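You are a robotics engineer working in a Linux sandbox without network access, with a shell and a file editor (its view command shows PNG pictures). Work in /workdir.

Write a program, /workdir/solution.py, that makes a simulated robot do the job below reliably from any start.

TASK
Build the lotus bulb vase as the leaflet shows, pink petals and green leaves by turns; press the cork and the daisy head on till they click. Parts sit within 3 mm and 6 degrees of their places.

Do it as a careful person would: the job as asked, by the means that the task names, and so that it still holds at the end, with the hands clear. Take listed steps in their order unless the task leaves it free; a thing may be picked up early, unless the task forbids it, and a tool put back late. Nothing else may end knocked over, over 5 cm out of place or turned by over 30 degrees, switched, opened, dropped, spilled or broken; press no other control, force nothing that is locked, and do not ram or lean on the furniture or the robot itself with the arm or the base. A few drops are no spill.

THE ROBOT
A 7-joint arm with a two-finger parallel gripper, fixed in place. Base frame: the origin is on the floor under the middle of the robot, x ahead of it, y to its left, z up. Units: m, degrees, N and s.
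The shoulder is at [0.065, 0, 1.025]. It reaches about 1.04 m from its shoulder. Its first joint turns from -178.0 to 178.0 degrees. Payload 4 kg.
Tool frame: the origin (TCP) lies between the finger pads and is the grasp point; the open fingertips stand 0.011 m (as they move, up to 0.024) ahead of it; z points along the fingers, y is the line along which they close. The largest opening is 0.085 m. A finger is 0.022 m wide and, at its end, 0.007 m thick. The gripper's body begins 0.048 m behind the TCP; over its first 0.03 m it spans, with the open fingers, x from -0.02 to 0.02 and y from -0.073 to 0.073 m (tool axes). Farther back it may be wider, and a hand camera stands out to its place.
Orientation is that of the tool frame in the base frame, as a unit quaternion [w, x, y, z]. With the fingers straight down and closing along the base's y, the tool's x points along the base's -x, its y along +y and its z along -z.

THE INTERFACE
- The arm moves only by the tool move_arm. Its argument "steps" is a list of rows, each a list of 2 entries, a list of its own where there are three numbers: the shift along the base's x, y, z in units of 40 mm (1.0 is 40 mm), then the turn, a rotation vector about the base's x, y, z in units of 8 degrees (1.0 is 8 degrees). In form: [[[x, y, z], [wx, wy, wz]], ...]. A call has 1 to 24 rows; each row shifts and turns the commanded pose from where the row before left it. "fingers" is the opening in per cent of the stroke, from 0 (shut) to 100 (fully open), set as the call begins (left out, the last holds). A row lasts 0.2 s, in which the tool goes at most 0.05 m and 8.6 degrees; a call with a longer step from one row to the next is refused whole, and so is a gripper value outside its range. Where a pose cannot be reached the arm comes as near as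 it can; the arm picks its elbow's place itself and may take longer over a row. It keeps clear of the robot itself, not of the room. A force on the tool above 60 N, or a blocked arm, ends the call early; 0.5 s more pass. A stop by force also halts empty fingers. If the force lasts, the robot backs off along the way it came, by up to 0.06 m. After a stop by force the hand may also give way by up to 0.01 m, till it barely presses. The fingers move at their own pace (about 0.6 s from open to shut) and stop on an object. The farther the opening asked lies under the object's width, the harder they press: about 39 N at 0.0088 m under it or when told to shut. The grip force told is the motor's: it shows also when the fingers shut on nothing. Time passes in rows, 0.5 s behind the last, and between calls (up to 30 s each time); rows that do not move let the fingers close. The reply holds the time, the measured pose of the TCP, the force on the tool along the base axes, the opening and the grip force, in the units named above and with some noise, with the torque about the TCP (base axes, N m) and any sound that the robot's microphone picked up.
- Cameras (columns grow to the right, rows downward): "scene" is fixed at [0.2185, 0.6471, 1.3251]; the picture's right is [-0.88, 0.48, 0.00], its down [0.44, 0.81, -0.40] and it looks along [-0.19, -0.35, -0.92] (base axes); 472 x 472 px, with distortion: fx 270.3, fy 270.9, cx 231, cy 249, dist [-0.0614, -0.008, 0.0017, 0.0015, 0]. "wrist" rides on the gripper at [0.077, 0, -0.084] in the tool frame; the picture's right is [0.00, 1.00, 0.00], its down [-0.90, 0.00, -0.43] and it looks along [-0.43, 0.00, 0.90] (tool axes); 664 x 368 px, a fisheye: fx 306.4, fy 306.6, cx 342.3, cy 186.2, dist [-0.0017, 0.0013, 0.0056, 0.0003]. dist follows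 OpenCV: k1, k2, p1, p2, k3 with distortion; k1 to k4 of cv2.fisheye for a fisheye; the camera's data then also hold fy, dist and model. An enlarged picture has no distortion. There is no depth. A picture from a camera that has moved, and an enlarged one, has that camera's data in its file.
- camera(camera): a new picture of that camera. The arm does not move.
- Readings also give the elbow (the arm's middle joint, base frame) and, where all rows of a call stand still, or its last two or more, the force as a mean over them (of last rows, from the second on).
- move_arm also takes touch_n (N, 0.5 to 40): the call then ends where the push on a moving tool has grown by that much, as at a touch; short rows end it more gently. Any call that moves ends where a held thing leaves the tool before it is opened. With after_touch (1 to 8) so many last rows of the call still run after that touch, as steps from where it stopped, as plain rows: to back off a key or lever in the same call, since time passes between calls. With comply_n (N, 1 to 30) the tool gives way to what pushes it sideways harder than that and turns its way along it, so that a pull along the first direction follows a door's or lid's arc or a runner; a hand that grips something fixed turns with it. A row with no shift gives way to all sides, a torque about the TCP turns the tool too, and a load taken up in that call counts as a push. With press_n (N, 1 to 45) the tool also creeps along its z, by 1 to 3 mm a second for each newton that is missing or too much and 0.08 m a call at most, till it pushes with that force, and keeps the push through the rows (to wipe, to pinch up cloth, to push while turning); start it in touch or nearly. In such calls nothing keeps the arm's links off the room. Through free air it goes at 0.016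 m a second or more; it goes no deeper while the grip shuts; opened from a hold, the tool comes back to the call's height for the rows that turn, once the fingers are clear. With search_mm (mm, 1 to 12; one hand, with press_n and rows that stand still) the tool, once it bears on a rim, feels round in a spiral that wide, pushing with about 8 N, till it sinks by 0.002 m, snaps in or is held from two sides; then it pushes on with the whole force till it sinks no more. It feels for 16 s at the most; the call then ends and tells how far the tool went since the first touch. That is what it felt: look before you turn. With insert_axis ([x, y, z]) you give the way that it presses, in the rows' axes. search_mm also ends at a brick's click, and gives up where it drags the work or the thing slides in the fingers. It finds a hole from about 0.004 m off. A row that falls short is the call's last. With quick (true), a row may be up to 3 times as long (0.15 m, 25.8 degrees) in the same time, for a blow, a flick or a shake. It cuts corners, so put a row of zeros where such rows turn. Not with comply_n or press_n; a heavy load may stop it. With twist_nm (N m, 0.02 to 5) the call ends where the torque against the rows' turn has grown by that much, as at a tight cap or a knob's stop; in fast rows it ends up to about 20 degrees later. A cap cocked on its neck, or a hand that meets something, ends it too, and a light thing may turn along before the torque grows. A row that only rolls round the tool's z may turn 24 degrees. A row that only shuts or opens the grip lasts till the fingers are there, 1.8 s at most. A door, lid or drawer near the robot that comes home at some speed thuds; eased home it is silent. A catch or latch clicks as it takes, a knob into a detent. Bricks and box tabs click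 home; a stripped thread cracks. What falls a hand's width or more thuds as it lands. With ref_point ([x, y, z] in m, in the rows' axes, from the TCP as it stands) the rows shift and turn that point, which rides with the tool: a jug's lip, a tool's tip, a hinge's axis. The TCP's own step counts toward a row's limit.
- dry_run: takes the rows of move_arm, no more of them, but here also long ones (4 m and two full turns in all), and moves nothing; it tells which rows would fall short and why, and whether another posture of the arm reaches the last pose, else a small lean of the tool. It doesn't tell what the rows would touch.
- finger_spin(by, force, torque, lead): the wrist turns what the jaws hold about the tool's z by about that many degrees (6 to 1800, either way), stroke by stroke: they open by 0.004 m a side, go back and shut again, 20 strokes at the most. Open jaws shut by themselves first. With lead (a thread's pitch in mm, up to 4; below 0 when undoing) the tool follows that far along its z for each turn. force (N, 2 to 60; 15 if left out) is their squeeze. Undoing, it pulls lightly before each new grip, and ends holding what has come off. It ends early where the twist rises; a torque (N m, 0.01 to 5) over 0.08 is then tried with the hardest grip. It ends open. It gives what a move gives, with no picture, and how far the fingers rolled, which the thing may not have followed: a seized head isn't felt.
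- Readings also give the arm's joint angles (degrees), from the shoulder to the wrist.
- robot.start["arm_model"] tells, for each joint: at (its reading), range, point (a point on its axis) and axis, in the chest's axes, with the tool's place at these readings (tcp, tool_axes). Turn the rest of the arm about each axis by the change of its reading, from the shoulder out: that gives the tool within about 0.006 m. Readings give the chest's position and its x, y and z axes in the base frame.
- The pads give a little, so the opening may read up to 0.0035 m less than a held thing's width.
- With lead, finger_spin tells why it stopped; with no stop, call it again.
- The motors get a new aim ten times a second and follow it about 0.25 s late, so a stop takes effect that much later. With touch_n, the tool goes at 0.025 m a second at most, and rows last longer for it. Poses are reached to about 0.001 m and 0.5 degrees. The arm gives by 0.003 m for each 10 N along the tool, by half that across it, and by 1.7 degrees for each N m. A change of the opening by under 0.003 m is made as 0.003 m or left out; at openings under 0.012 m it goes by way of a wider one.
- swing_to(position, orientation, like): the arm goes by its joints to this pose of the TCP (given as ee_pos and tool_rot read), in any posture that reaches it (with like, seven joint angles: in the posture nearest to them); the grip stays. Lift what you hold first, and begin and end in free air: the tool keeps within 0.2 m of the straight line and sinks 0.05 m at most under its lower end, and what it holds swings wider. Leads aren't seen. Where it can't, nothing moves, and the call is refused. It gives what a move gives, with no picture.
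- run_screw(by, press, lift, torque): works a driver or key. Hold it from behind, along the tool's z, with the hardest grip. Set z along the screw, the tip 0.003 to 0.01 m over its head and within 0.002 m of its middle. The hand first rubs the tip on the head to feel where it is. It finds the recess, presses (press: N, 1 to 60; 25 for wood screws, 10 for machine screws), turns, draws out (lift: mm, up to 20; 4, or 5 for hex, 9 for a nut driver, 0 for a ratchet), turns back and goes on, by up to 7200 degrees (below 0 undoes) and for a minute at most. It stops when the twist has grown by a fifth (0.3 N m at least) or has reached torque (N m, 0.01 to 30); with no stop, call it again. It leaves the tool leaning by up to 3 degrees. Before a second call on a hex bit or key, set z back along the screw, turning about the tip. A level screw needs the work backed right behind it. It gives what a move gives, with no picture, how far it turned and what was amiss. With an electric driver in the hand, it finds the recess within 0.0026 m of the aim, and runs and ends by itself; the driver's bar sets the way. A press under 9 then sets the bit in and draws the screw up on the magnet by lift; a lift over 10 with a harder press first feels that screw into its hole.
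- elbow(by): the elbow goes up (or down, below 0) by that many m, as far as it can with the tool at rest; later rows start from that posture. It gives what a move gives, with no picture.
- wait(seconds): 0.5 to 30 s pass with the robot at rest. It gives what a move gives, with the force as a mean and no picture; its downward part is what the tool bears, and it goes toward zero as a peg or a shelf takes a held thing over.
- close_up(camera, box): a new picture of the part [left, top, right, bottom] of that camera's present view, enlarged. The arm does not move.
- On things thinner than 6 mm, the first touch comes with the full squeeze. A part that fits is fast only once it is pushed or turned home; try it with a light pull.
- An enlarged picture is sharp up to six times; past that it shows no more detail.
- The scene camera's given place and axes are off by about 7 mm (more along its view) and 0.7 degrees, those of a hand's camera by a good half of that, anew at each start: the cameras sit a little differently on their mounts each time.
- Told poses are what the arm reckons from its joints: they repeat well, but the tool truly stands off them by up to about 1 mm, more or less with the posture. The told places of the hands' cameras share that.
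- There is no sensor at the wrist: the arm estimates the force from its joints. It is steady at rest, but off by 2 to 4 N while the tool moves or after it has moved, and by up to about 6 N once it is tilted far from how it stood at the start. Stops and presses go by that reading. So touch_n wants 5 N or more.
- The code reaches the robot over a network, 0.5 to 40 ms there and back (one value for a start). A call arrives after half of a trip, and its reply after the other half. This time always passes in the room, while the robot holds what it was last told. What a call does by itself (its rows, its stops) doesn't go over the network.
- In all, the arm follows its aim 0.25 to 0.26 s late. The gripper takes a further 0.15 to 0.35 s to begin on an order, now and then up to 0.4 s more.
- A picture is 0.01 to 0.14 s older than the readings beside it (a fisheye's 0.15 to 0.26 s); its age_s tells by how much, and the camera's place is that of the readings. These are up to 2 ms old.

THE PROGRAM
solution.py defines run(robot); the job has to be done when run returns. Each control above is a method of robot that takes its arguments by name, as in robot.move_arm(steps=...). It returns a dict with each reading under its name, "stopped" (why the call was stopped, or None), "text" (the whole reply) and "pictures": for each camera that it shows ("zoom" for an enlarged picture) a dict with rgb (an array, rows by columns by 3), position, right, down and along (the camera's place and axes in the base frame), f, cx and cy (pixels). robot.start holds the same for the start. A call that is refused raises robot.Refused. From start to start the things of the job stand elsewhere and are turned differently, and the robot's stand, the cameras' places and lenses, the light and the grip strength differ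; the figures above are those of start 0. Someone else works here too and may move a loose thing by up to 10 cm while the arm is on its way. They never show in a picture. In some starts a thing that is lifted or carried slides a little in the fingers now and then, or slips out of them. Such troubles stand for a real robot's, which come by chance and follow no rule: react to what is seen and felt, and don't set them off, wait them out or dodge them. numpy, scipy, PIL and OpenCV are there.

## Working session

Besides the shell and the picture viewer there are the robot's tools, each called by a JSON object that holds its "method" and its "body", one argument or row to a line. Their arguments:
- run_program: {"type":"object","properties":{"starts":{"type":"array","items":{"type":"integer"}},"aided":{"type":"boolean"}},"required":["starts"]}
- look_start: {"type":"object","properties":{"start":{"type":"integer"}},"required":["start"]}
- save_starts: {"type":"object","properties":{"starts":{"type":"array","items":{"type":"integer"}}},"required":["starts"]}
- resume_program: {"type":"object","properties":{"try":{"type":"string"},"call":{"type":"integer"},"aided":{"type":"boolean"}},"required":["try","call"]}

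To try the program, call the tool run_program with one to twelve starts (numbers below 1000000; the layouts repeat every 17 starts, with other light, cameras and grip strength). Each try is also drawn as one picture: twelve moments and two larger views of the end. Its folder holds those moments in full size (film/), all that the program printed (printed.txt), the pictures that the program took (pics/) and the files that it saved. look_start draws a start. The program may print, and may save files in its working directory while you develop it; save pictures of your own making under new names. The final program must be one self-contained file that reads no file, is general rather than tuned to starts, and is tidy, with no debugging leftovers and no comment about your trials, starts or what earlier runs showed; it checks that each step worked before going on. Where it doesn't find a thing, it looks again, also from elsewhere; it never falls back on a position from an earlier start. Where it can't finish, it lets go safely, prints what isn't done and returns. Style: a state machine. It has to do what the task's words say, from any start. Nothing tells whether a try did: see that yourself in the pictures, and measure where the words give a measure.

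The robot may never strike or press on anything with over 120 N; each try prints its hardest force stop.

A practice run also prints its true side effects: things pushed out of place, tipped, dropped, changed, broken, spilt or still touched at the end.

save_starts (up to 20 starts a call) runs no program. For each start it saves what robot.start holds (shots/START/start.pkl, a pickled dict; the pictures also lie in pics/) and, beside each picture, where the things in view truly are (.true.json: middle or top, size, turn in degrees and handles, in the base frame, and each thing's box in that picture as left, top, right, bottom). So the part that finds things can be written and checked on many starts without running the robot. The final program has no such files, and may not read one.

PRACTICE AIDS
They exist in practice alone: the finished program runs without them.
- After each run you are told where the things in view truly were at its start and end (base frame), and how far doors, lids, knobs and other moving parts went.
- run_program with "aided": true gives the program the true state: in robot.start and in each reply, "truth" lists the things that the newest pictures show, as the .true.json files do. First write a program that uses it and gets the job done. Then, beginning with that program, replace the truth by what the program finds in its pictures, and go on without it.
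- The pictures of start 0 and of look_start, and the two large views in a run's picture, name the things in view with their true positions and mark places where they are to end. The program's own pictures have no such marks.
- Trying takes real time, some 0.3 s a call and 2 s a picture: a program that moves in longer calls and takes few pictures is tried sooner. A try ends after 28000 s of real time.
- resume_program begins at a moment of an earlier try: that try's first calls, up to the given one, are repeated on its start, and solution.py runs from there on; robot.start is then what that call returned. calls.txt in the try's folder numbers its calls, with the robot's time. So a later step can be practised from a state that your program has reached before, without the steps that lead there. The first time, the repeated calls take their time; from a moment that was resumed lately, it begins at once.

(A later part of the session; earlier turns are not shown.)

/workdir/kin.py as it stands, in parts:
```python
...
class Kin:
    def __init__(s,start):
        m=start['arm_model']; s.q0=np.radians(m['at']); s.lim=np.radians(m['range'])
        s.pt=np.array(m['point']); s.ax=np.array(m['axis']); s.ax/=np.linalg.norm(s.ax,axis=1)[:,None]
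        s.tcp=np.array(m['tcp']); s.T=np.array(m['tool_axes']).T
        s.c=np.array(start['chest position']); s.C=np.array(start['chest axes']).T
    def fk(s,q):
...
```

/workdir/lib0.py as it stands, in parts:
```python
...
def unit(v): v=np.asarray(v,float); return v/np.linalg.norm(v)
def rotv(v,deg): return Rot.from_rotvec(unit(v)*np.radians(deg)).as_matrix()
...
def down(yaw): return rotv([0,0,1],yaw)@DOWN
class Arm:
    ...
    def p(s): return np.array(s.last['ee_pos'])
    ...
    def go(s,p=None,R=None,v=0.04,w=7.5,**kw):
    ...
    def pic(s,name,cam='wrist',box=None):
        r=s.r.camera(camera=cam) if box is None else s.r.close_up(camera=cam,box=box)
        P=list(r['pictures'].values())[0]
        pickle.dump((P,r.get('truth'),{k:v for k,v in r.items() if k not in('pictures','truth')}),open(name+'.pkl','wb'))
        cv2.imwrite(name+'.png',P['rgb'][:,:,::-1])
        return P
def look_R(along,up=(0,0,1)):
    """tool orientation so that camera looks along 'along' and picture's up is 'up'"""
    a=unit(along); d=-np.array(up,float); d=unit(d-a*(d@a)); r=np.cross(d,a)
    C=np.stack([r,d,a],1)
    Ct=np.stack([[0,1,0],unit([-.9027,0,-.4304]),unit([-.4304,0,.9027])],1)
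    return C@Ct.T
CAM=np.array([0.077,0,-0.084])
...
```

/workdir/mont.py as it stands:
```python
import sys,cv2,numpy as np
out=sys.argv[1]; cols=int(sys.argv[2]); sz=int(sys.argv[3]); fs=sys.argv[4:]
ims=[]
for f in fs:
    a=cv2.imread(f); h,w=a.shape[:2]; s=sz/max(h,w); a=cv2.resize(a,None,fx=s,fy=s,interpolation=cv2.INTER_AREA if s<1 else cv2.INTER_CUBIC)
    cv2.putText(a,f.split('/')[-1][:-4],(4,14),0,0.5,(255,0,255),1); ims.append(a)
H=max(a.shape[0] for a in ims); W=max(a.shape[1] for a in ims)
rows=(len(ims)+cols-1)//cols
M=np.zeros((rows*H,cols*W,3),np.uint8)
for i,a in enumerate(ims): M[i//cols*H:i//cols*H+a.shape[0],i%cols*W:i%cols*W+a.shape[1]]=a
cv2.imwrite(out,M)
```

{"method": "run_program", "body": {
  "starts": [1],
  "aided": true
}}

```text
start 1: the program ran to its end; ended at 69 s after 85 calls; force stops 0; side effects: none; picture: runs/006_start1/film.png
truly, at the start (base frame, m): slotted lotus disc middle [0.377, 0.407, 0.774], turned -42.0 degrees; pink craft stick petal middle [0.093, 0.596, 0.812], turned 38.0 degrees; green craft stick leaf middle [0.154, 0.519, 0.801], turned 38.0 degrees; pink craft stick petal middle [0.187, 0.606, 0.812], turned 38.0 degrees; green craft stick leaf middle [0.123, 0.558, 0.801], turned 38.0 degrees; pink craft stick petal middle [0.186, 0.478, 0.812], turned 38.0 degrees; green craft stick leaf middle [0.155, 0.647, 0.801], turned 38.0 degrees; pink craft stick petal middle [0.249, 0.528, 0.812], turned 38.0 degrees; green craft stick leaf middle [0.216, 0.568, 0.801], turned 38.0 degrees; large pearl ring middle [0.421, 0.232, 0.779], turned -47.0 degrees; dabbed bulb middle [0.501, 0.3, 0.825], turned -47.0 degrees; small pearl ring middle [0.469, 0.181, 0.778], turned -47.0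 degrees; flower stem middle [0.56, 0.26, 0.807], turned -47.0 degrees; cork middle [0.598, 0.361, 0.771], turned 75.0 degrees; daisy head middle [0.546, 0.157, 0.779], turned -47.0 degrees; trimmings board middle [0.498, 0.216, 0.77], turned -47.0 degrees
truly, at the end (base frame, m): slotted lotus disc middle [0.377, 0.407, 0.774], turned -42.0 degrees; pink craft stick petal middle [0.093, 0.596, 0.812], turned 38.0 degrees; green craft stick leaf middle [0.154, 0.519, 0.801], turned 38.0 degrees; pink craft stick petal middle [0.187, 0.606, 0.812], turned 38.0 degrees; green craft stick leaf middle [0.123, 0.558, 0.801], turned 38.0 degrees; pink craft stick petal middle [0.186, 0.478, 0.812], turned 38.0 degrees; green craft stick leaf middle [0.155, 0.647, 0.801], turned 38.0 degrees; pink craft stick petal middle [0.249, 0.528, 0.812], turned 38.0 degrees; green craft stick leaf middle [0.216, 0.568, 0.801], turned 38.0 degrees; large pearl ring middle [0.421, 0.232, 0.779], turned -47.0 degrees; dabbed bulb middle [0.501, 0.3, 0.825], turned -47.0 degrees; small pearl ring middle [0.469, 0.181, 0.778], turned -47.0 degrees; flower stem middle [0.56, 0.26, 0.807], turned -47.0 degrees; cork middle [0.598, 0.361, 0.771], turned 75.0 degrees; daisy head middle [0.546, 0.157, 0.779], turned -47.0 degrees; trimmings board middle [0.498, 0.216, 0.77], turned -47.0 degrees
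 -0.38] [  0.47  -0.28 -68.28] [19.4, 87.0, -117.2, 87.9, 88.3, 117.2, 175.6] [1.7, 0.8, 0.9]
3 [-13.47 -31.85  -0.88] [   0.64   -0.01 -128.19] | [-14.57 -31.75  -0.78] [   1.21    0.12 -127.86] | [-15.37 -32.55  -0.78] [   1.21    0.12 -127.86] [19.3, 87.0, -117.1, 88.9, 88.3, 116.9, 175.2] [1.5, 1.4, 0.7]
4 [-38.79 -62.53  12.18] [  -3.9   -24.16 -126.51] | [-38.79 -62.53  12.18] [  -3.9   -24.16 -126.51] | [-38.79 -62.53  12.18] [  -3.9   -24.16 -126.51] [19.3, 87.0, -117.1, 88.9, 88.3, 116.9, 175.2] [1.6, 1.5, 0.7]
5 [ 8.07 -0.99  0.18] [   6.17   24.35 -125.62] | [ 7.27 -0.89  0.08] [   6.6    24.12 -124.98] | [ 6.27 -1.09 -0.02] [   6.6    24.12 -124.98] [19.4, 86.9, -116.9, 89.6, 88.2, 116.8, 175.4] [1.8, 0.4, 0.8]
6 [-52.66  34.06 -66.53] [-10.64   9.67 -66.52] | [-52.46  33.36 -65.73] [-10.64   9.67 -66.52] | [-52.26  31.86 -65.63] [-10.64   9.67 -66.52] [18.8, 86.8, -117.0, 90.2, 87.8, 116.8, 175.2] [0.4, 1.0, -0.2]
7 [-71.59   7.01 -64.63] [  5.46 -15.5   -6.86] | [-71.39   5.91 -63.73] [  5.46 -15.5   -6.86] | [-71.59   5.91 -62.63] [  5.46 -15.5   -6.86] [18.8, 86.4, -117.1, 90.2, 87.5, 117.0, 175.2] [1.0, 0.2, -0.5]
8 [-0.57  0.03 -0.25] [0.15 0.34 0.15] | [ 0.23  0.33 -0.85] [ 0.24 -0.14  0.05] | [ 0.23 -0.67  0.75] [-0.33 -0.04 -0.01] [33.7, 64.8, -75.4, 43.6, 53.5, 117.1, 153.1] [0.6, 0.4, -0.5]
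9 [-0.08  0.67  0.69] [ 0.33  0.16 -0.18] | [-0.18 -0.83 -0.71] [-0.25  0.   -0.19] | [0.72 0.77 0.79] [ 0.11 -0.    0.23] [34.5, 60.3, -68.9, 84.5, 68.1, 91.4, 122.1] [0.0, -0.6, 1.6]
10 [ 0.13 -0.55  0.79] [-0.11  0.    0.23] | [ 0.23  0.35 -0.71] [-0.26 -0.08 -0.44] | [-0.97  0.15  0.39] [ 0.34 -0.15  0.15] [1.6, 72.7, -87.9, 84.8, 55.7, 78.3, 148.1] [1.0, 1.0, 0.2]
11 [ 0.51 -0.5  -0.35] [0.1  0.05 0.02] | [ 0.51 -0.5  -0.45] [0.16 0.2  0.02] | [-0.29  0.9   0.35] [-0.31 -0.15  0.02] [10.9, 52.0, -87.8, 87.5, 52.1, 90.2, 134.5] [0.7, -0.6, 0.8]
12 [-0.46 -0.23  1.15] [ 0.    0.   -0.13] | [ 0.64 -0.43 -0.15] [ 0.    0.   -0.13] | [-0.66  0.67 -0.05] [ 0.    0.   -0.13] [17.5, 65.1, -76.6, 85.9, 63.8, 79.7, 134.1] [0.5, -1.0, 2.4]
100 0.0853 0.1 53.6 [378.8 410.7 847.5]
50 0.0425 0.0 55.8 [378.8 410.6 847.6]
20 0.0164 0.0 57.8 [378.8 410.6 847.6]
0 0.0 36.8 59.8 [378.8 410.6 847.6]
0.2 [0. 0. 0.] 60.6
0.2 [1.4 0.1 0. ] 61.4
0.2 [-0.2  0.  -0.2] 62.1
-0.2 [0.  0.  0.1] 62.8
-0.2 [0. 0. 0.] 63.5
0.5 [0.  0.1 0. ] 64.3
-0.5 [ 0.  -0.1  0. ] 65.0
1 [0. 0. 0.] 65.7
-1 [0.  0.1 0. ] 66.5
0 [ 0.  -0.1  0. ] 67.2
0 [0. 0. 0.] 67.9
0 [0.  0.1 0. ] 68.7
```

{"method": "save_starts", "body": {
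  "starts": [17,18,19,34,35,36]
}}

```text
shots/17: start.pkl, pics/000_scene.true.json, pics/000_wrist.true.json
shots/18: start.pkl, pics/000_scene.true.json, pics/000_wrist.true.json
shots/19: start.pkl, pics/000_scene.true.json, pics/000_wrist.true.json
shots/34: start.pkl, pics/000_scene.true.json, pics/000_wrist.true.json
shots/35: start.pkl, pics/000_scene.true.json, pics/000_wrist.true.json
shots/36: start.pkl, pics/000_scene.true.json, pics/000_wrist.true.json
```

```bash
cd /workdir; python3 -c "
import json
for i in (0,17,34,1,18,35,2,19,36):
    T={}
    for c in ('scene','wrist'):
        for t in json.load(open(f'shots/{i}/pics/000_{c}.true.json'))['things']:
            T[t['name']]=t
    print(i,[(k[:6],T[k]['centre'],T[k]['yaw'],T[k]['tilt']) for k in ('cork','daisy head','dabbed bulb','slotted lotus disc') if k in T])
"
cat lib0.py > solution.py; cat >> solution.py <<'EOF'
def run(robot):
    np.set_printoptions(precision=2,suppress=True,linewidth=200)
    a=Arm(robot)
    D=np.array([t['centre'] for t in robot.start['truth'] if 'disc' in t['name']][0]); D[2]=0.778
    az=np.degrees(np.arctan2(D[1],D[0]-0.06))
    k=0
    for yaw,tilt,roll,dist in [(-45,0,0,.22),(-90,0,0,.22),(-90,0,20,.22),(-135,0,0,.3),(-180,0,0,.22),(-180,-20,0,.22),(-180,15,0,.22),(-180,0,20,.22),(-180,0,-20,.22),(-225,0,0,.17),(-270,0,0,.22),(-315,0,0,.25),(-270,0,0,.32),(-180,0,0,.17)]:
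        R=down(az+yaw)@rotv([0,1,0],tilt)@rotv([1,0,0],roll)
        al=R@unit([-.4304,0,.9027]); p=D-al*dist-R@CAM
        a.go(p,R)
        a.last=robot.wait(seconds=0.5)
        h=int(306*0.085/dist)
        a.pic('d%02d'%k,box=[342-h,186-h,342+h,186+h]); k+=1
    print(a.last['joint angles'])
    a.go(a.p+[0,0,0.03])
    log=[]
    def st(d,n=1,**kw):
        p0=a.p; R0=a.R
        a.last=robot.move_arm(steps=[[list(np.array(d)/40/n),[0,0,0]]]*n,**kw); log.append((d,n,kw,a.last['ee_pos'],a.last['tool_rot'],a.last['joint angles']))
        return (a.p-p0)*1000
    for d in [0.3,0.6,1.0,2.0,5.0]:
        print(d,*[st([d*s,0,0]) for s in (1,1,1,1,-1,-1,-1,-1)])
    print('z',*[st([0,0,2*s]) for s in (1,1,1,1,-1,-1,-1,-1)])
    print('slow',*[st([2*s,0,0],8) for s in (1,1,1,1,-1,-1,-1,-1)])
    print('touch',*[st([2*s,0,0],2,touch_n=10) for s in (1,1,1,1,-1,-1,-1,-1)])
    pickle.dump(log,open('log.pkl','wb'))
EOF
```

```text
0 [('cork', [0.663, 0.171, 0.772], 66.0, 67), ('daisy ', [0.435, 0.157, 0.775], 100.0, 27), ('dabbed', [0.566, 0.405, 0.823], 107.0, 0), ('slotte', [0.407, 0.462, 0.774], 140.0, 0)]
17 [('cork', [0.663, 0.171, 0.772], 66.0, 67), ('daisy ', [0.435, 0.157, 0.775], 100.0, 27), ('dabbed', [0.566, 0.405, 0.823], 107.0, 0), ('slotte', [0.407, 0.462, 0.774], 140.0, 0)]
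34 [('cork', [0.663, 0.171, 0.772], 66.0, 67), ('daisy ', [0.435, 0.157, 0.775], 100.0, 27), ('dabbed', [0.566, 0.405, 0.823], 107.0, 0), ('slotte', [0.407, 0.462, 0.774], 140.0, 0)]
1 [('cork', [0.598, 0.361, 0.771], 75.0, 180), ('daisy ', [0.546, 0.157, 0.779], -47.0, 0), ('dabbed', [0.501, 0.3, 0.825], -47.0, 0), ('slotte', [0.377, 0.407, 0.774], -42.0, 0)]
18 [('cork', [0.598, 0.361, 0.771], 75.0, 180), ('daisy ', [0.546, 0.157, 0.779], -47.0, 0), ('dabbed', [0.501, 0.3, 0.825], -47.0, 0), ('slotte', [0.377, 0.407, 0.774], -42.0, 0)]
35 [('cork', [0.598, 0.361, 0.771], 75.0, 180), ('daisy ', [0.546, 0.157, 0.779], -47.0, 0), ('dabbed', [0.501, 0.3, 0.825], -47.0, 0), ('slotte', [0.377, 0.407, 0.774], -42.0, 0)]
2 [('cork', [0.601, 0.101, 0.779], 177.0, 0), ('daisy ', [0.429, 0.237, 0.771], -7.0, 0), ('dabbed', [0.762, 0.429, 0.786], 136.0, 105), ('slotte', [0.451, 0.411, 0.774], -43.0, 0)]
19 [('cork', [0.601, 0.101, 0.779], 177.0, 0), ('daisy ', [0.429, 0.238, 0.771], -7.0, 0), ('dabbed', [0.762, 0.429, 0.786], 136.0, 105), ('slotte', [0.451, 0.411, 0.774], -43.0, 0)]
36 [('cork', [0.601, 0.101, 0.779], 177.0, 0), ('daisy ', [0.429, 0.238, 0.771], -7.0, 0), ('dabbed', [0.762, 0.429, 0.786], 136.0, 105), ('slotte', [0.451, 0.411, 0.774], -43.0, 0)]
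```

{"method": "run_program", "body": {
  "starts": [1],
  "aided": true
}}

```text
start 1: the program ran to its end; ended at 102 s after 107 calls; force stops 0; side effects: none; picture: runs/008_start1/film.png
truly, at the start (base frame, m): slotted lotus disc middle [0.377, 0.407, 0.774], turned -42.0 degrees; pink craft stick petal middle [0.093, 0.596, 0.812], turned 38.0 degrees; green craft stick leaf middle [0.154, 0.519, 0.801], turned 38.0 degrees; pink craft stick petal middle [0.187, 0.606, 0.812], turned 38.0 degrees; green craft stick leaf middle [0.123, 0.558, 0.801], turned 38.0 degrees; pink craft stick petal middle [0.186, 0.478, 0.812], turned 38.0 degrees; green craft stick leaf middle [0.155, 0.647, 0.801], turned 38.0 degrees; pink craft stick petal middle [0.249, 0.528, 0.812], turned 38.0 degrees; green craft stick leaf middle [0.216, 0.568, 0.801], turned 38.0 degrees; large pearl ring middle [0.421, 0.232, 0.779], turned -47.0 degrees; dabbed bulb middle [0.501, 0.3, 0.825], turned -47.0 degrees; small pearl ring middle [0.469, 0.181, 0.778], turned -47.0 degrees; flower stem middle [0.56, 0.26, 0.807], turned -47.0 degrees; cork middle [0.598, 0.361, 0.771], turned 75.0 degrees; daisy head middle [0.546, 0.157, 0.779], turned -47.0 degrees; trimmings board middle [0.498, 0.216, 0.77], turned -47.0 degrees
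truly, at the end (base frame, m): slotted lotus disc middle [0.377, 0.407, 0.774], turned -42.0 degrees; pink craft stick petal middle [0.093, 0.596, 0.812], turned 38.0 degrees; green craft stick leaf middle [0.154, 0.519, 0.801], turned 38.0 degrees; pink craft stick petal middle [0.187, 0.606, 0.812], turned 38.0 degrees; green craft stick leaf middle [0.123, 0.558, 0.801], turned 38.0 degrees; pink craft stick petal middle [0.186, 0.478, 0.812], turned 38.0 degrees; green craft stick leaf middle [0.155, 0.647, 0.801], turned 38.0 degrees; pink craft stick petal middle [0.249, 0.528, 0.812], turned 38.0 degrees; green craft stick leaf middle [0.216, 0.568, 0.801], turned 38.0 degrees; large pearl ring middle [0.421, 0.232, 0.779], turned -47.0 degrees; dabbed bulb middle [0.501, 0.3, 0.825], turned -47.0 degrees; small pearl ring middle [0.469, 0.181, 0.778], turned -47.0 degrees; flower stem middle [0.56, 0.26, 0.807], turned -47.0 degrees; cork middle [0.598, 0.361, 0.771], turned 75.0 degrees; daisy head middle [0.546, 0.157, 0.779], turned -47.0 degrees; trimmings board middle [0.498, 0.216, 0.77], turned -47.0 degrees
[71.7, 42.2, 33.1, 89.6, -26.0, 56.5, 21.2]
0.3 [ 0.  -0.1 -0.1] [ 0.7 -0.2  0.1] [0. 0. 0.] [0.  0.1 0.1] [ 0.   0.  -0.1] [0. 0. 0.] [0. 0. 0.] [-0.9 -0.1  0. ]
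0.6 [1.  0.1 0.1] [ 0.   0.  -0.2] [ 1.  -0.1  0.1] [ 0.9 -0.2 -0.2] [-1.1  0.1 -0.1] [0.  0.  0.1] [-0.8  0.1  0.2] [-1.3  0.   0. ]
1.0 [1.1 0.  0.2] [ 1.1  0.1 -0.2] [1.3 0.1 0.2] [ 1.  -0.1  0. ] [-1.1 -0.1 -0.3] [-1.1  0.1  0.1] [-0.9  0.1  0. ] [-1.1  0.1  0.2]
2.0 [2.5 0.1 0.2] [ 1.2 -0.2 -1.2] [2.6 0.4 0.5] [ 2.  -0.4  0. ] [-2.5  0.1 -0.2] [-1.8  0.1  0.2] [-2.   0.2  0. ] [-2.2  0.1  0. ]
5.0 [5.7 0.  0.5] [5.  0.2 0.1] [ 4.2 -0.4 -0.4] [5.9 0.  0. ] [-5.2 -0.4 -0.3] [-5.1 -0.1  0. ] [-5.7 -0.1 -0.5] [-4.2  0.2  1.2]
z [-0.1  0.3  1.8] [ 0.1 -0.3  1.9] [0.  0.  2.3] [ 0.2 -0.2  1.8] [ 0.   0.1 -1.9] [ 0.1  0.2 -2.5] [-0.6 -0.2 -1.9] [ 0.3  0.3 -1.8]
slow [ 0.9 -0.3  0. ] [ 2.1  0.1 -0.1] [ 1.3 -0.2  0.1] [ 1.8  0.  -0.4] [-1.1  0.   0.5] [-2.1  0.1  0. ] [-1.   0.1  0.2] [-2.   0.3  0. ]
touch [ 1.9 -0.2  0.1] [ 1.6 -0.1  0.2] [ 2.1 -0.1 -0.7] [2.4 0.4 0.5] [-2.4  0.1 -0.6] [-2.  -0.1  0. ] [-1.6 -0.1 -0.1] [-2.6  0.1  0.1]
```

```bash
cd /workdir; cat > vis0.py <<'EOF'
import numpy as np, cv2, pickle
from scipy.spatial.transform import Rotation as Rot
from scipy.optimize import least_squares
np.set_printoptions(precision=3,suppress=True,linewidth=200)
def unit(v): v=np.asarray(v,float); return v/np.linalg.norm(v,axis=-1,keepdims=True)
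def rv(v): return Rot.from_rotvec(v).as_matrix()
def quat2R(q): return Rot.from_quat([q[1],q[2],q[3],q[0]]).as_matrix()
class View:
    def __init__(s,fn):
        P,s.truth,s.rd=pickle.load(open(fn,'rb')); s.P=P
        s.rgb=P['rgb']; s.img=cv2.GaussianBlur(P['rgb'].astype(np.float32),(0,0),0.8)
        s.f,s.c=P['f'],np.array([P['cx'],P['cy']])
        s.R0=Rot.from_matrix(np.stack([P['right'],P['down'],P['along']],1)).as_matrix(); s.p0=np.array(P['position'])
        s.set(np.zeros(6))
    def set(s,d): s.R=s.R0@rv(d[3:6]); s.p=s.p0+s.R0@d[:3]
    def proj(s,X):
        c=(np.asarray(X)-s.p)@s.R; return s.f*c[...,:2]/c[...,2:]+s.c
    def ray(s,uv):
        uv=np.asarray(uv,float); c=np.concatenate([(uv-s.c)/s.f,np.ones(uv.shape[:-1]+(1,))],-1); return unit(c@s.R.T)
    def at_z(s,uv,z):
        d=s.ray(uv); return s.p+d*((z-s.p[2])/d[...,2:])
def edges(v,X,T,w,pol=None):
    u=v.proj(X); t=unit(v.proj(X+T*1e-4)-u); n=np.stack([t[:,1],-t[:,0]],1)
    o=np.arange(-w-1,w+1.1,0.5)
    pr=0
    for k in (-1.5,0,1.5):
        g=(u[:,None]+o[None,:,None]*n[:,None]+k*t[:,None]).astype(np.float32)
        pr=pr+cv2.remap(v.img,g[...,0],g[...,1],cv2.INTER_LINEAR,borderMode=cv2.BORDER_REPLICATE)/3
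    d=pr[:,2:]-pr[:,:-2]; o=o[1:-1]
    g=np.linalg.norm(d,axis=2) if pol is None else np.maximum(d.sum(2)*np.asarray(pol).reshape(-1,1),0)/1.7
    i=np.argmax(g[:,1:-1]*np.exp(-0.5*(o[1:-1]/(1.5*w))**2),1)+1; a=np.arange(len(u))
    l,m,r=g[a,i-1],g[a,i],g[a,i+1]
    off=o[i]+0.5*np.clip(0.5*(l-r)/np.minimum(l-2*m+r,-1e-6),-1,1)
    ok=(m>4)&(u.min(1)>w+2)&(u.max(1)<v.img.shape[0]-w-3)&(m>=l)&(m>=r)
    return u+off[:,None]*n,n,ok
def circle(r,z,n=48):
    a=np.arange(n)*2*np.pi/n
    return np.c_[r*np.cos(a),r*np.sin(a),np.full(n,z)],np.c_[-np.sin(a),np.cos(a),0*a]
def seg(a,b,n):
    a=np.array(a,float);b=np.array(b,float); s=(np.arange(n)+1)/(n+1)
    return a+s[:,None]*(b-a),np.tile(unit(b-a),(n,1))
def draw(v,X,fn,scale=1,col=(0,255,255)):
    im=cv2.resize(v.rgb[:,:,::-1].copy(),None,fx=scale,fy=scale,interpolation=cv2.INTER_CUBIC)
    for u in v.proj(X): cv2.circle(im,tuple(np.round(((u+.5)*scale-.5)*16).astype(int)),16,col,-1,cv2.LINE_AA,4)
    if fn: cv2.imwrite(fn,im)
    return im
EOF
cat > cal0.py <<'EOF'
from vis0 import *
import glob
V=[View(f) for f in sorted(glob.glob('runs/008_start1/d*.pkl'))]
for v in V[:3]:
    Rt=quat2R(v.rd['tool_rot']); print(Rt.T@(v.p0-v.rd['ee_pos'])*1000,(Rt.T@v.R0).ravel(),v.f,v.c)
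def slots(v):
    g=v.img.mean(2); bg=cv2.morphologyEx(g,cv2.MORPH_CLOSE,np.ones((25,25),np.uint8))
    m=((g<0.8*bg)&(bg>150)).astype(np.uint8); n,L,S,C=cv2.connectedComponentsWithStats(m)
    X=v.at_z(C[1:],0.778); c=np.array([.377,.407]); r=np.linalg.norm(X[:,:2]-c,axis=1)
    k=(abs(r-.05)<.008)&(S[1:,4]>150); a=np.round((np.degrees(np.arctan2(X[k,1]-c[1],X[k,0]-c[0]))+42)/45).astype(int)%8
    return a,C[1:][k]
obs=[slots(v) for v in V]; print([len(o[0]) for o in obs])
def res(x):
    o=[]
    for v,(a,u) in zip(V,obs):
        v.set(x[:6]); t=x[9]+a*np.pi/4; X=np.c_[x[6]+x[10]*np.cos(t),x[7]+x[10]*np.sin(t),x[8]+0*t]; o.append((v.proj(X)-u).ravel())
    return np.concatenate(o)
s=least_squares(res,np.r_[np.zeros(6),.377,.407,.778,np.radians(-42),.05],loss='soft_l1',x_scale=1e-3); x=s.x
print(x[:3]*1000,np.degrees(x[3:6]),x[6:9]*1000,np.degrees(x[9]),x[10]*1000,np.std(res(x)))
def model(sh):
    P=[]
    for k in range(8):
        ri,ro,h=sh[3*k:3*k+3]; R=rv([0,0,k*np.pi/4]); c=[[ri,-h,0],[ro,-h,0],[ro,h,0],[ri,h,0]]
        for j,n in enumerate((1,8,1,8)):
            X,T=seg(c[j],c[(j+1)%4],n); P.append((X@R.T,T@R.T))
    return np.vstack([p[0] for p in P]),np.vstack([p[1] for p in P])
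sh=np.tile([x[10]-.0014,x[10]+.0014,.0095],8); d=x[:6]; pose=x[6:10]; E=np.zeros((len(V),3))
for w in (8,4,3):
    X,T=model(sh); R=rv([0,0,pose[3]]); O=[]
    for v,e in zip(V,E):
        v.set(d); O.append(edges(v,X@R.T+pose[:3]+e,T@R.T,w))
    def res(y):
        X,T=model(y[10:34]); R=rv([0,0,y[9]]); o=[]
        for v,(u,n,ok),e in zip(V,O,y[34:].reshape(-1,3)):
            v.set(y[:6]); o.append((((v.proj(X@R.T+y[6:9]+e)-u)*n).sum(1))[ok])
        return np.r_[np.concatenate(o),y[34:]/0.0005]
    s=least_squares(res,np.r_[d,pose,sh,E.ravel()],loss='soft_l1',f_scale=.5,x_scale=1e-3); y=s.x
    d,pose,sh,E=y[:6],y[6:10],y[10:34],y[34:].reshape(-1,3)
    print(d[:3]*1000,np.degrees(d[3:6]),pose[:3]*1000,np.degrees(pose[3]),np.median(abs(res(y))))
print(sh.reshape(8,3).T*1000); print(E.T*1000)
pickle.dump((d,pose),open('tmp/cal1.pkl','wb'))
EOF
python3 cal0.py
```

```text
Traceback (most recent call last):
  File "/workdir/cal0.py", line 5, in <module>
    Rt=quat2R(v.rd['tool_rot']); print(Rt.T@(v.p0-v.rd['ee_pos'])*1000,(Rt.T@v.R0).ravel(),v.f,v.c)
              ~~~~^^^^^^^^^^^^
KeyError: 'tool_rot'
```

```bash
cd /workdir; python3 -c "
import pickle
P,t,r=pickle.load(open('runs/008_start1/d00.pkl','rb')); print(r); print(t[:2])"
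sed -i 's/^for v in V\[:3\]:/for v in []:/' cal0.py; python3 cal0.py
```

```text
{'stopped': None, 'text': '2.53 times; it has an f, cx and cy of its own', '2.53 times; it has an f, cx and cy of its own': ''}
[{'name': 'slotted lotus disc', 'centre': [0.377, 0.407, 0.774], 'size': [0.15, 0.15, 0.028], 'yaw': -42.0, 'tilt': 0, 'foot_top_z': [0.76, 0.788]}, {'name': 'pink craft stick petal', 'centre': [0.093, 0.596, 0.812], 'size': [0.018, 0.002, 0.088], 'yaw': 38.0, 'tilt': 3, 'foot_top_z': [0.768, 0.856]}]
[8, 8, 8, 8, 8, 8, 8, 8, 8, 8, 8, 8, 8, 8]
[ 1.993 -2.971 -6.786] [0.08  0.076 0.151] [377.955 407.485 779.989] -42.52748819541019 49.962951777439294 0.48220865985264655
[ 1.868 -3.403 -7.24 ] [-0.02   0.103  0.072] [377.961 407.537 780.23 ] -42.43907725258829 0.06805893453453335
[ 1.789 -3.319 -7.204] [-0.001  0.12   0.042] [377.953 407.544 780.246] -42.40558747693831 0.0484162936965757
[ 1.788 -3.328 -7.225] [-0.003  0.121  0.039] [377.956 407.543 780.248] -42.400547701088925 0.04511167501542175
[[48.698 48.722 48.718 48.716 48.699 48.715 48.726 48.74 ]
 [51.376 51.344 51.355 51.343 51.339 51.337 51.366 51.361]
 [ 9.35   9.318  9.328  9.313  9.327  9.329  9.341  9.327]]
[[ 0.154 -0.136  0.031 -0.046 -0.013 -0.128  0.199  0.003 -0.334  0.212  0.02   0.046 -0.117  0.051]
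 [ 0.022  0.     0.056  0.045 -0.13  -0.036 -0.149  0.12  -0.05   0.058 -0.057  0.047 -0.085  0.156]
 [-0.153  0.058  0.15   0.132  0.274  0.067 -0.014 -0.095  0.059  0.018 -0.178 -0.306  0.014 -0.073]]
```

```bash
cd /workdir; cat > t.py <<'EOF'
from vis0 import *
np.set_printoptions(precision=4)
A=[]
for i in list(range(20))+[34,35,36]:
    d=pickle.load(open(f'shots/{i}/start.pkl','rb')); P=d['pictures']['wrist']; Rt=quat2R(d['tool_rot'])
    R0=np.stack([P['right'],P['down'],P['along']],1)
    A.append(np.r_[Rt.T@(P['position']-d['ee_pos'])*1000,(Rt.T@R0).T.ravel(),P['f'],P['cx'],P['cy']])
A=np.array(A); print(A.mean(0)); print(A.std(0))
EOF
python3 t.py; r=runs/006_start1;  python3 mont.py tmp/m.png 4 480 $r/f{100,050,020,000}.png
```

```text
[ 76.681    0.1755 -84.6525   0.0006   1.       0.      -0.9026   0.0005  -0.4305  -0.4305   0.0002   0.9026 306.4    342.3    186.2   ]
[0.6462 0.5951 0.139  0.001  0.     0.0009 0.0005 0.001  0.0011 0.0011 0.0009 0.0005 0.     0.     0.    ]
```

View /workdir/tmp/m.png

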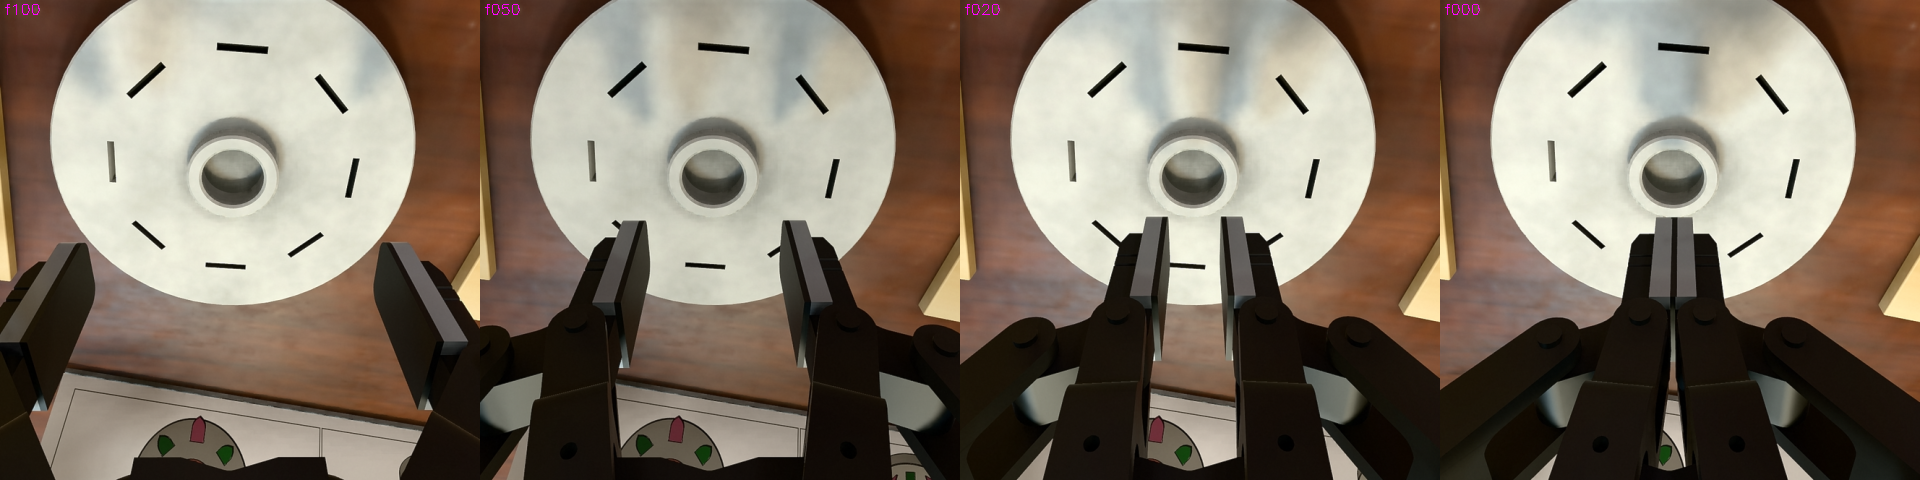

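```bash
cd /workdir; python3 - <<'EOF'
s=open('lib0.py').read()
s=s.replace("{k:v for k,v in r.items() if k not in('pictures','truth')}","{k:v for k,v in s.last.items() if k not in('pictures','truth')}")
s+='''
def yaw_of(R): 
    x=R[:,0]-R[:,2]*R[2,0]/(R[2,2]-1); return np.degrees(np.arctan2(-x[1],-x[0]))
def lean(yaw,z):
    z=unit(z); ax=np.cross([0,0,-1],z); s=np.linalg.norm(ax)
    return (rotv(ax,np.degrees(np.arctan2(s,-z[2]))) if s>1e-9 else np.eye(3))@down(yaw)
def travel(a,p,R,zs=0.97):
    p=np.array(p); az=lambda q:np.degrees(np.arctan2(q[1],q[0]-.06))
    y0=(yaw_of(a.R)-az(a.p))%360-360+az(a.p); y1=(yaw_of(R)-az(p))%360-360+az(p)
    if a.p[2]<zs: a.go([a.p[0],a.p[1],zs])
    p0=a.p; p1=np.array([p[0],p[1],max(zs,p[2])]); z0=a.R[:,2]; n=int(abs(y1-y0)/90)+1
    for k in range(1,n+1):
        t=k/n; a.go(p0+(p1-p0)*t,lean(y0+(y1-y0)*t,z0+(R[:,2]-z0)*t))
    a.go(p,R)
'''
open('lib0.py','w').write(s)
EOF
cat lib0.py > solution.py; cat >> solution.py <<'EOF'
def run(robot):
    np.set_printoptions(precision=2,suppress=True,linewidth=200)
    a=Arm(robot)
    T={t['name']:np.array(t['centre']) for t in robot.start['truth']}
    def view(X,az,el,dist,name,size):
        h=np.array([np.cos(np.radians(az)),np.sin(np.radians(az)),0]); al=h*np.cos(np.radians(el))-np.array([0,0,np.sin(np.radians(el))])
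        R=look_R(al,up=-h); p=np.array(X)-al*dist-R@CAM
        travel(a,p,R); a.last=robot.wait(seconds=0.5); half=int(306*size/dist)
        P=a.pic(name,box=[342-half,186-half,342+half,186+half])
        print(name,(a.p-p)*1000,a.last['joint angles'],a.R.T@(P['position']-a.p)*1000)
    if robot.start['ee_pos'][0]>0.3:
        for i,(az,el) in enumerate([(-60,25),(-110,45),(120,50)]):
            view(T['cork'],az+(0 if i else -60),el,.2 if i==0 else .15,f'cork{i}',.025)
            view(T['daisy head'],az+(0 if i else 130),el,.2 if i==0 else .16,f'daisy{i}',.035)
            view(T['flower stem']+[0,0,.005],az+(0 if i else 130),el+5,.22,f'stem{i}',.045)
            view(T['dabbed bulb'],az+(0 if i else 130),el+5,.25,f'bulb{i}',.065)
        view(T['large pearl ring'],-90,65,.18,'ringL',.04)
        view(T['small pearl ring'],-90,65,.18,'ringS',.04)
        view([.186,.478,.812],128,35,.22,'petal0',.06)
        view([.186,.478,.812],160,35,.22,'petal1',.06)
        view([.154,.519,.801],-32,45,.22,'leaf0',.06)
    else:
        for i,(az,el) in enumerate([(-20,50),(60,50),(0,65)]):
            view(T['dabbed bulb'],az,el,.22,f'bulb{i}',.065)
EOF
```

```text
(no output)
```

{"method": "run_program", "body": {
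  "starts": [1,14],
  "aided": true
}}

```text
start 1: the program ran to its end; ended at 109 s after 92 calls; force stops 0; side effects: none; picture: runs/009_start1/film.png
truly, at the start (base frame, m): slotted lotus disc middle [0.377, 0.407, 0.774], turned -42.0 degrees; pink craft stick petal middle [0.093, 0.596, 0.812], turned 38.0 degrees; green craft stick leaf middle [0.154, 0.519, 0.801], turned 38.0 degrees; pink craft stick petal middle [0.187, 0.606, 0.812], turned 38.0 degrees; green craft stick leaf middle [0.123, 0.558, 0.801], turned 38.0 degrees; pink craft stick petal middle [0.186, 0.478, 0.812], turned 38.0 degrees; green craft stick leaf middle [0.155, 0.647, 0.801], turned 38.0 degrees; pink craft stick petal middle [0.249, 0.528, 0.812], turned 38.0 degrees; green craft stick leaf middle [0.216, 0.568, 0.801], turned 38.0 degrees; large pearl ring middle [0.421, 0.232, 0.779], turned -47.0 degrees; dabbed bulb middle [0.501, 0.3, 0.825], turned -47.0 degrees; small pearl ring middle [0.469, 0.181, 0.778], turned -47.0 degrees; flower stem middle [0.56, 0.26, 0.807], turned -47.0 degrees; cork middle [0.598, 0.361, 0.771], turned 75.0 degrees; daisy head middle [0.546, 0.157, 0.779], turned -47.0 degrees; trimmings board middle [0.498, 0.216, 0.77], turned -47.0 degrees
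truly, at the end (base frame, m): slotted lotus disc middle [0.377, 0.407, 0.774], turned -42.0 degrees; pink craft stick petal middle [0.093, 0.596, 0.812], turned 38.0 degrees; green craft stick leaf middle [0.154, 0.519, 0.801], turned 38.0 degrees; pink craft stick petal middle [0.187, 0.606, 0.812], turned 38.0 degrees; green craft stick leaf middle [0.123, 0.558, 0.801], turned 38.0 degrees; pink craft stick petal middle [0.186, 0.478, 0.812], turned 38.0 degrees; green craft stick leaf middle [0.155, 0.647, 0.801], turned 38.0 degrees; pink craft stick petal middle [0.249, 0.528, 0.812], turned 38.0 degrees; green craft stick leaf middle [0.216, 0.568, 0.801], turned 38.0 degrees; large pearl ring middle [0.421, 0.232, 0.779], turned -47.0 degrees; dabbed bulb middle [0.501, 0.3, 0.825], turned -47.0 degrees; small pearl ring middle [0.469, 0.181, 0.778], turned -47.0 degrees; cork middle [0.598, 0.361, 0.771], turned 75.0 degrees; daisy head middle [0.546, 0.157, 0.779], turned -47.0 degrees; petal board middle [0.17, 0.563, 0.769], turned -52.0 degrees; lotus leaflet middle [0.491, 0.681, 0.893], turned -52.0 degrees
cork0 [-156.71  -40.15  179.8 ] [47.8, 55.9, 11.0, 24.8, -1.7, 117.6, 77.2] [ 77.09   0.35 -85.05]
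daisy0 [ 0.3  -0.01 -0.2 ] [14.0, 42.2, 40.1, 115.2, -78.5, 68.1, -33.4] [ 76.49  -0.26 -84.2 ]
stem0 [-0.31  0.19 -0.1 ] [32.2, 34.6, 42.8, 111.0, -72.6, 59.6, -56.7] [ 76.61  -0.4  -84.26]
bulb0 [ 0.97 -0.79 -0.6 ] [39.8, 24.0, 44.8, 121.1, -68.9, 53.4, -59.4] [ 76.39  -0.33 -84.33]
cork1 [ -9.86 -10.01  72.6 ] [37.7, 75.8, 9.7, 1.9, -0.9, 116.8, 25.2] [ 77.6    0.28 -85.13]
daisy1 [ 0.32 -0.85  1.23] [31.1, 49.8, 9.0, 72.0, 7.0, 72.6, 42.9] [ 77.67   0.14 -84.8 ]
stem1 [ 0.03 -0.06  0.6 ] [36.3, 55.4, 5.8, 42.7, 3.7, 93.4, 37.2] [ 77.36   0.24 -84.72]
bulb1 [ 0.23 -0.48  0.82] [43.3, 53.8, 7.0, 39.4, 1.5, 99.4, 31.3] [ 77.57  -0.04 -84.96]
cork2 [-0.01 -0.08  0.32] [34.2, 58.7, 18.4, 55.2, -31.7, 72.0, -72.7] [ 76.35  -0.88 -84.75]
daisy2 [-0.43  0.29 -0.34] [19.5, 43.7, 18.4, 85.5, -29.7, 62.3, -48.9] [ 76.76  -0.67 -84.73]
stem2 [-0.58 -0.    1.01] [29.5, 42.3, 21.6, 69.9, -24.5, 74.2, -65.4] [ 76.56  -0.75 -84.58]
bulb2 [-0.19 -0.4  -0.06] [34.8, 35.5, 21.5, 75.5, -22.5, 74.6, -69.8] [ 76.59  -1.05 -84.55]
ringL [-0.3   0.51  0.22] [27.0, 30.0, -7.9, 105.6, 5.5, 44.7, 52.1] [ 77.32   0.3  -84.49]
ringS [ 1.1  -1.29 -0.48] [17.8, 32.0, -7.9, 102.0, 5.1, 46.2, 62.1] [ 77.74   0.2  -84.63]
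petal0 [ 0.68 -0.5   0.29] [50.8, 26.3, 3.2, 110.5, -43.6, 47.2, -68.3] [ 76.65  -0.69 -84.38]
petal1 [-0.1   0.47 -0.61] [49.3, 39.2, -0.6, 85.8, -29.7, 68.8, -55.8] [ 77.05  -0.77 -84.6 ]
leaf0 [-0.11  0.49  0.5 ] [83.6, 49.7, -22.4, 62.9, 31.2, 85.0, 40.3] [ 76.79   0.7  -84.71]

start 14: the program ran to its end; ended at 33 s after 20 calls; force stops 0; side effects: none; picture: runs/009_start14/film.png
truly, at the start (base frame, m): slotted lotus disc middle [0.392, 0.357, 0.774], turned -38.0 degrees; pink craft stick petal middle [0.143, 0.573, 0.812], turned 46.0 degrees; green craft stick leaf middle [0.213, 0.505, 0.801], turned 46.0 degrees; pink craft stick petal middle [0.235, 0.595, 0.812], turned 46.0 degrees; green craft stick leaf middle [0.177, 0.54, 0.801], turned 46.0 degrees; pink craft stick petal middle [0.25, 0.468, 0.812], turned 46.0 degrees; green craft stick leaf middle [0.197, 0.632, 0.801], turned 46.0 degrees; pink craft stick petal middle [0.306, 0.526, 0.812], turned 46.0 degrees; large pearl ring middle [0.453, 0.2, 0.779], turned -45.0 degrees; dabbed bulb middle [0.682, 0.366, 0.786], turned -53.0 degrees; small pearl ring middle [0.502, 0.15, 0.778], turned -45.0 degrees; flower stem middle [0.591, 0.231, 0.807], turned -45.0 degrees; cork middle [0.38, 0.168, 0.779], turned -129.0 degrees; daisy head middle [0.488, 0.032, 0.771], turned 159.0 degrees; petal board middle [0.223, 0.551, 0.769], turned -44.0 degrees
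truly, at the end (base frame, m): slotted lotus disc middle [0.392, 0.357, 0.774], turned -38.0 degrees; pink craft stick petal middle [0.25, 0.468, 0.812], turned 46.0 degrees; pink craft stick petal middle [0.306, 0.526, 0.812], turned 46.0 degrees; large pearl ring middle [0.453, 0.2, 0.779], turned -45.0 degrees; dabbed bulb middle [0.682, 0.366, 0.786], turned -53.0 degrees; small pearl ring middle [0.502, 0.15, 0.778], turned -45.0 degrees; flower stem middle [0.591, 0.231, 0.807], turned -45.0 degrees; cork middle [0.38, 0.168, 0.779], turned -129.0 degrees; daisy head middle [0.488, 0.032, 0.771], turned 159.0 degrees; wood chip middle [0.697, 0.404, 0.761], turned -45.0 degrees; wood chip middle [0.739, 0.424, 0.761], turned -45.0 degrees; wood chip middle [0.748, 0.434, 0.761], turned -45.0 degrees; tweezers middle [0.769, 0.236, 0.764], turned -45.0 degrees; tweezers arm middle [0.767, 0.224, 0.764], turned to -0.0 degrees (shut 0.0, open 4.0); trimmings board middle [0.531, 0.186, 0.77], turned -45.0 degrees; plastic grass tuft middle [0.879, 0.29, 0.769], turned -57.0 degrees
truly, parts that move: tweezers arm turns from 0 (shut) to 4 (open) degrees: -0 at the start, -0 to -0 on the way, -0 at the end
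bulb0 [-0.54  0.13  0.2 ] [42.4, 54.8, 9.5, 49.2, 5.1, 68.5, 120.6] [ 76.5    0.47 -84.71]
bulb1 [-0.69  0.09  0.1 ] [44.2, 55.0, 47.3, 61.1, -50.9, 70.3, -119.6] [ 76.22  -0.33 -84.42]
bulb2 [-0.6   0.   -0.13] [32.6, 71.6, 25.3, 8.6, -24.8, 101.1, 151.1] [ 76.12   0.37 -84.89]
```

```bash
cd /workdir; r=runs/009_start1;  python3 mont.py tmp/m.png 4 450 $r/{cork2,daisy0,stem0,bulb0,petal0,leaf0}.png runs/009_start14/bulb{0,1}.png
```

```text
(no output)
```

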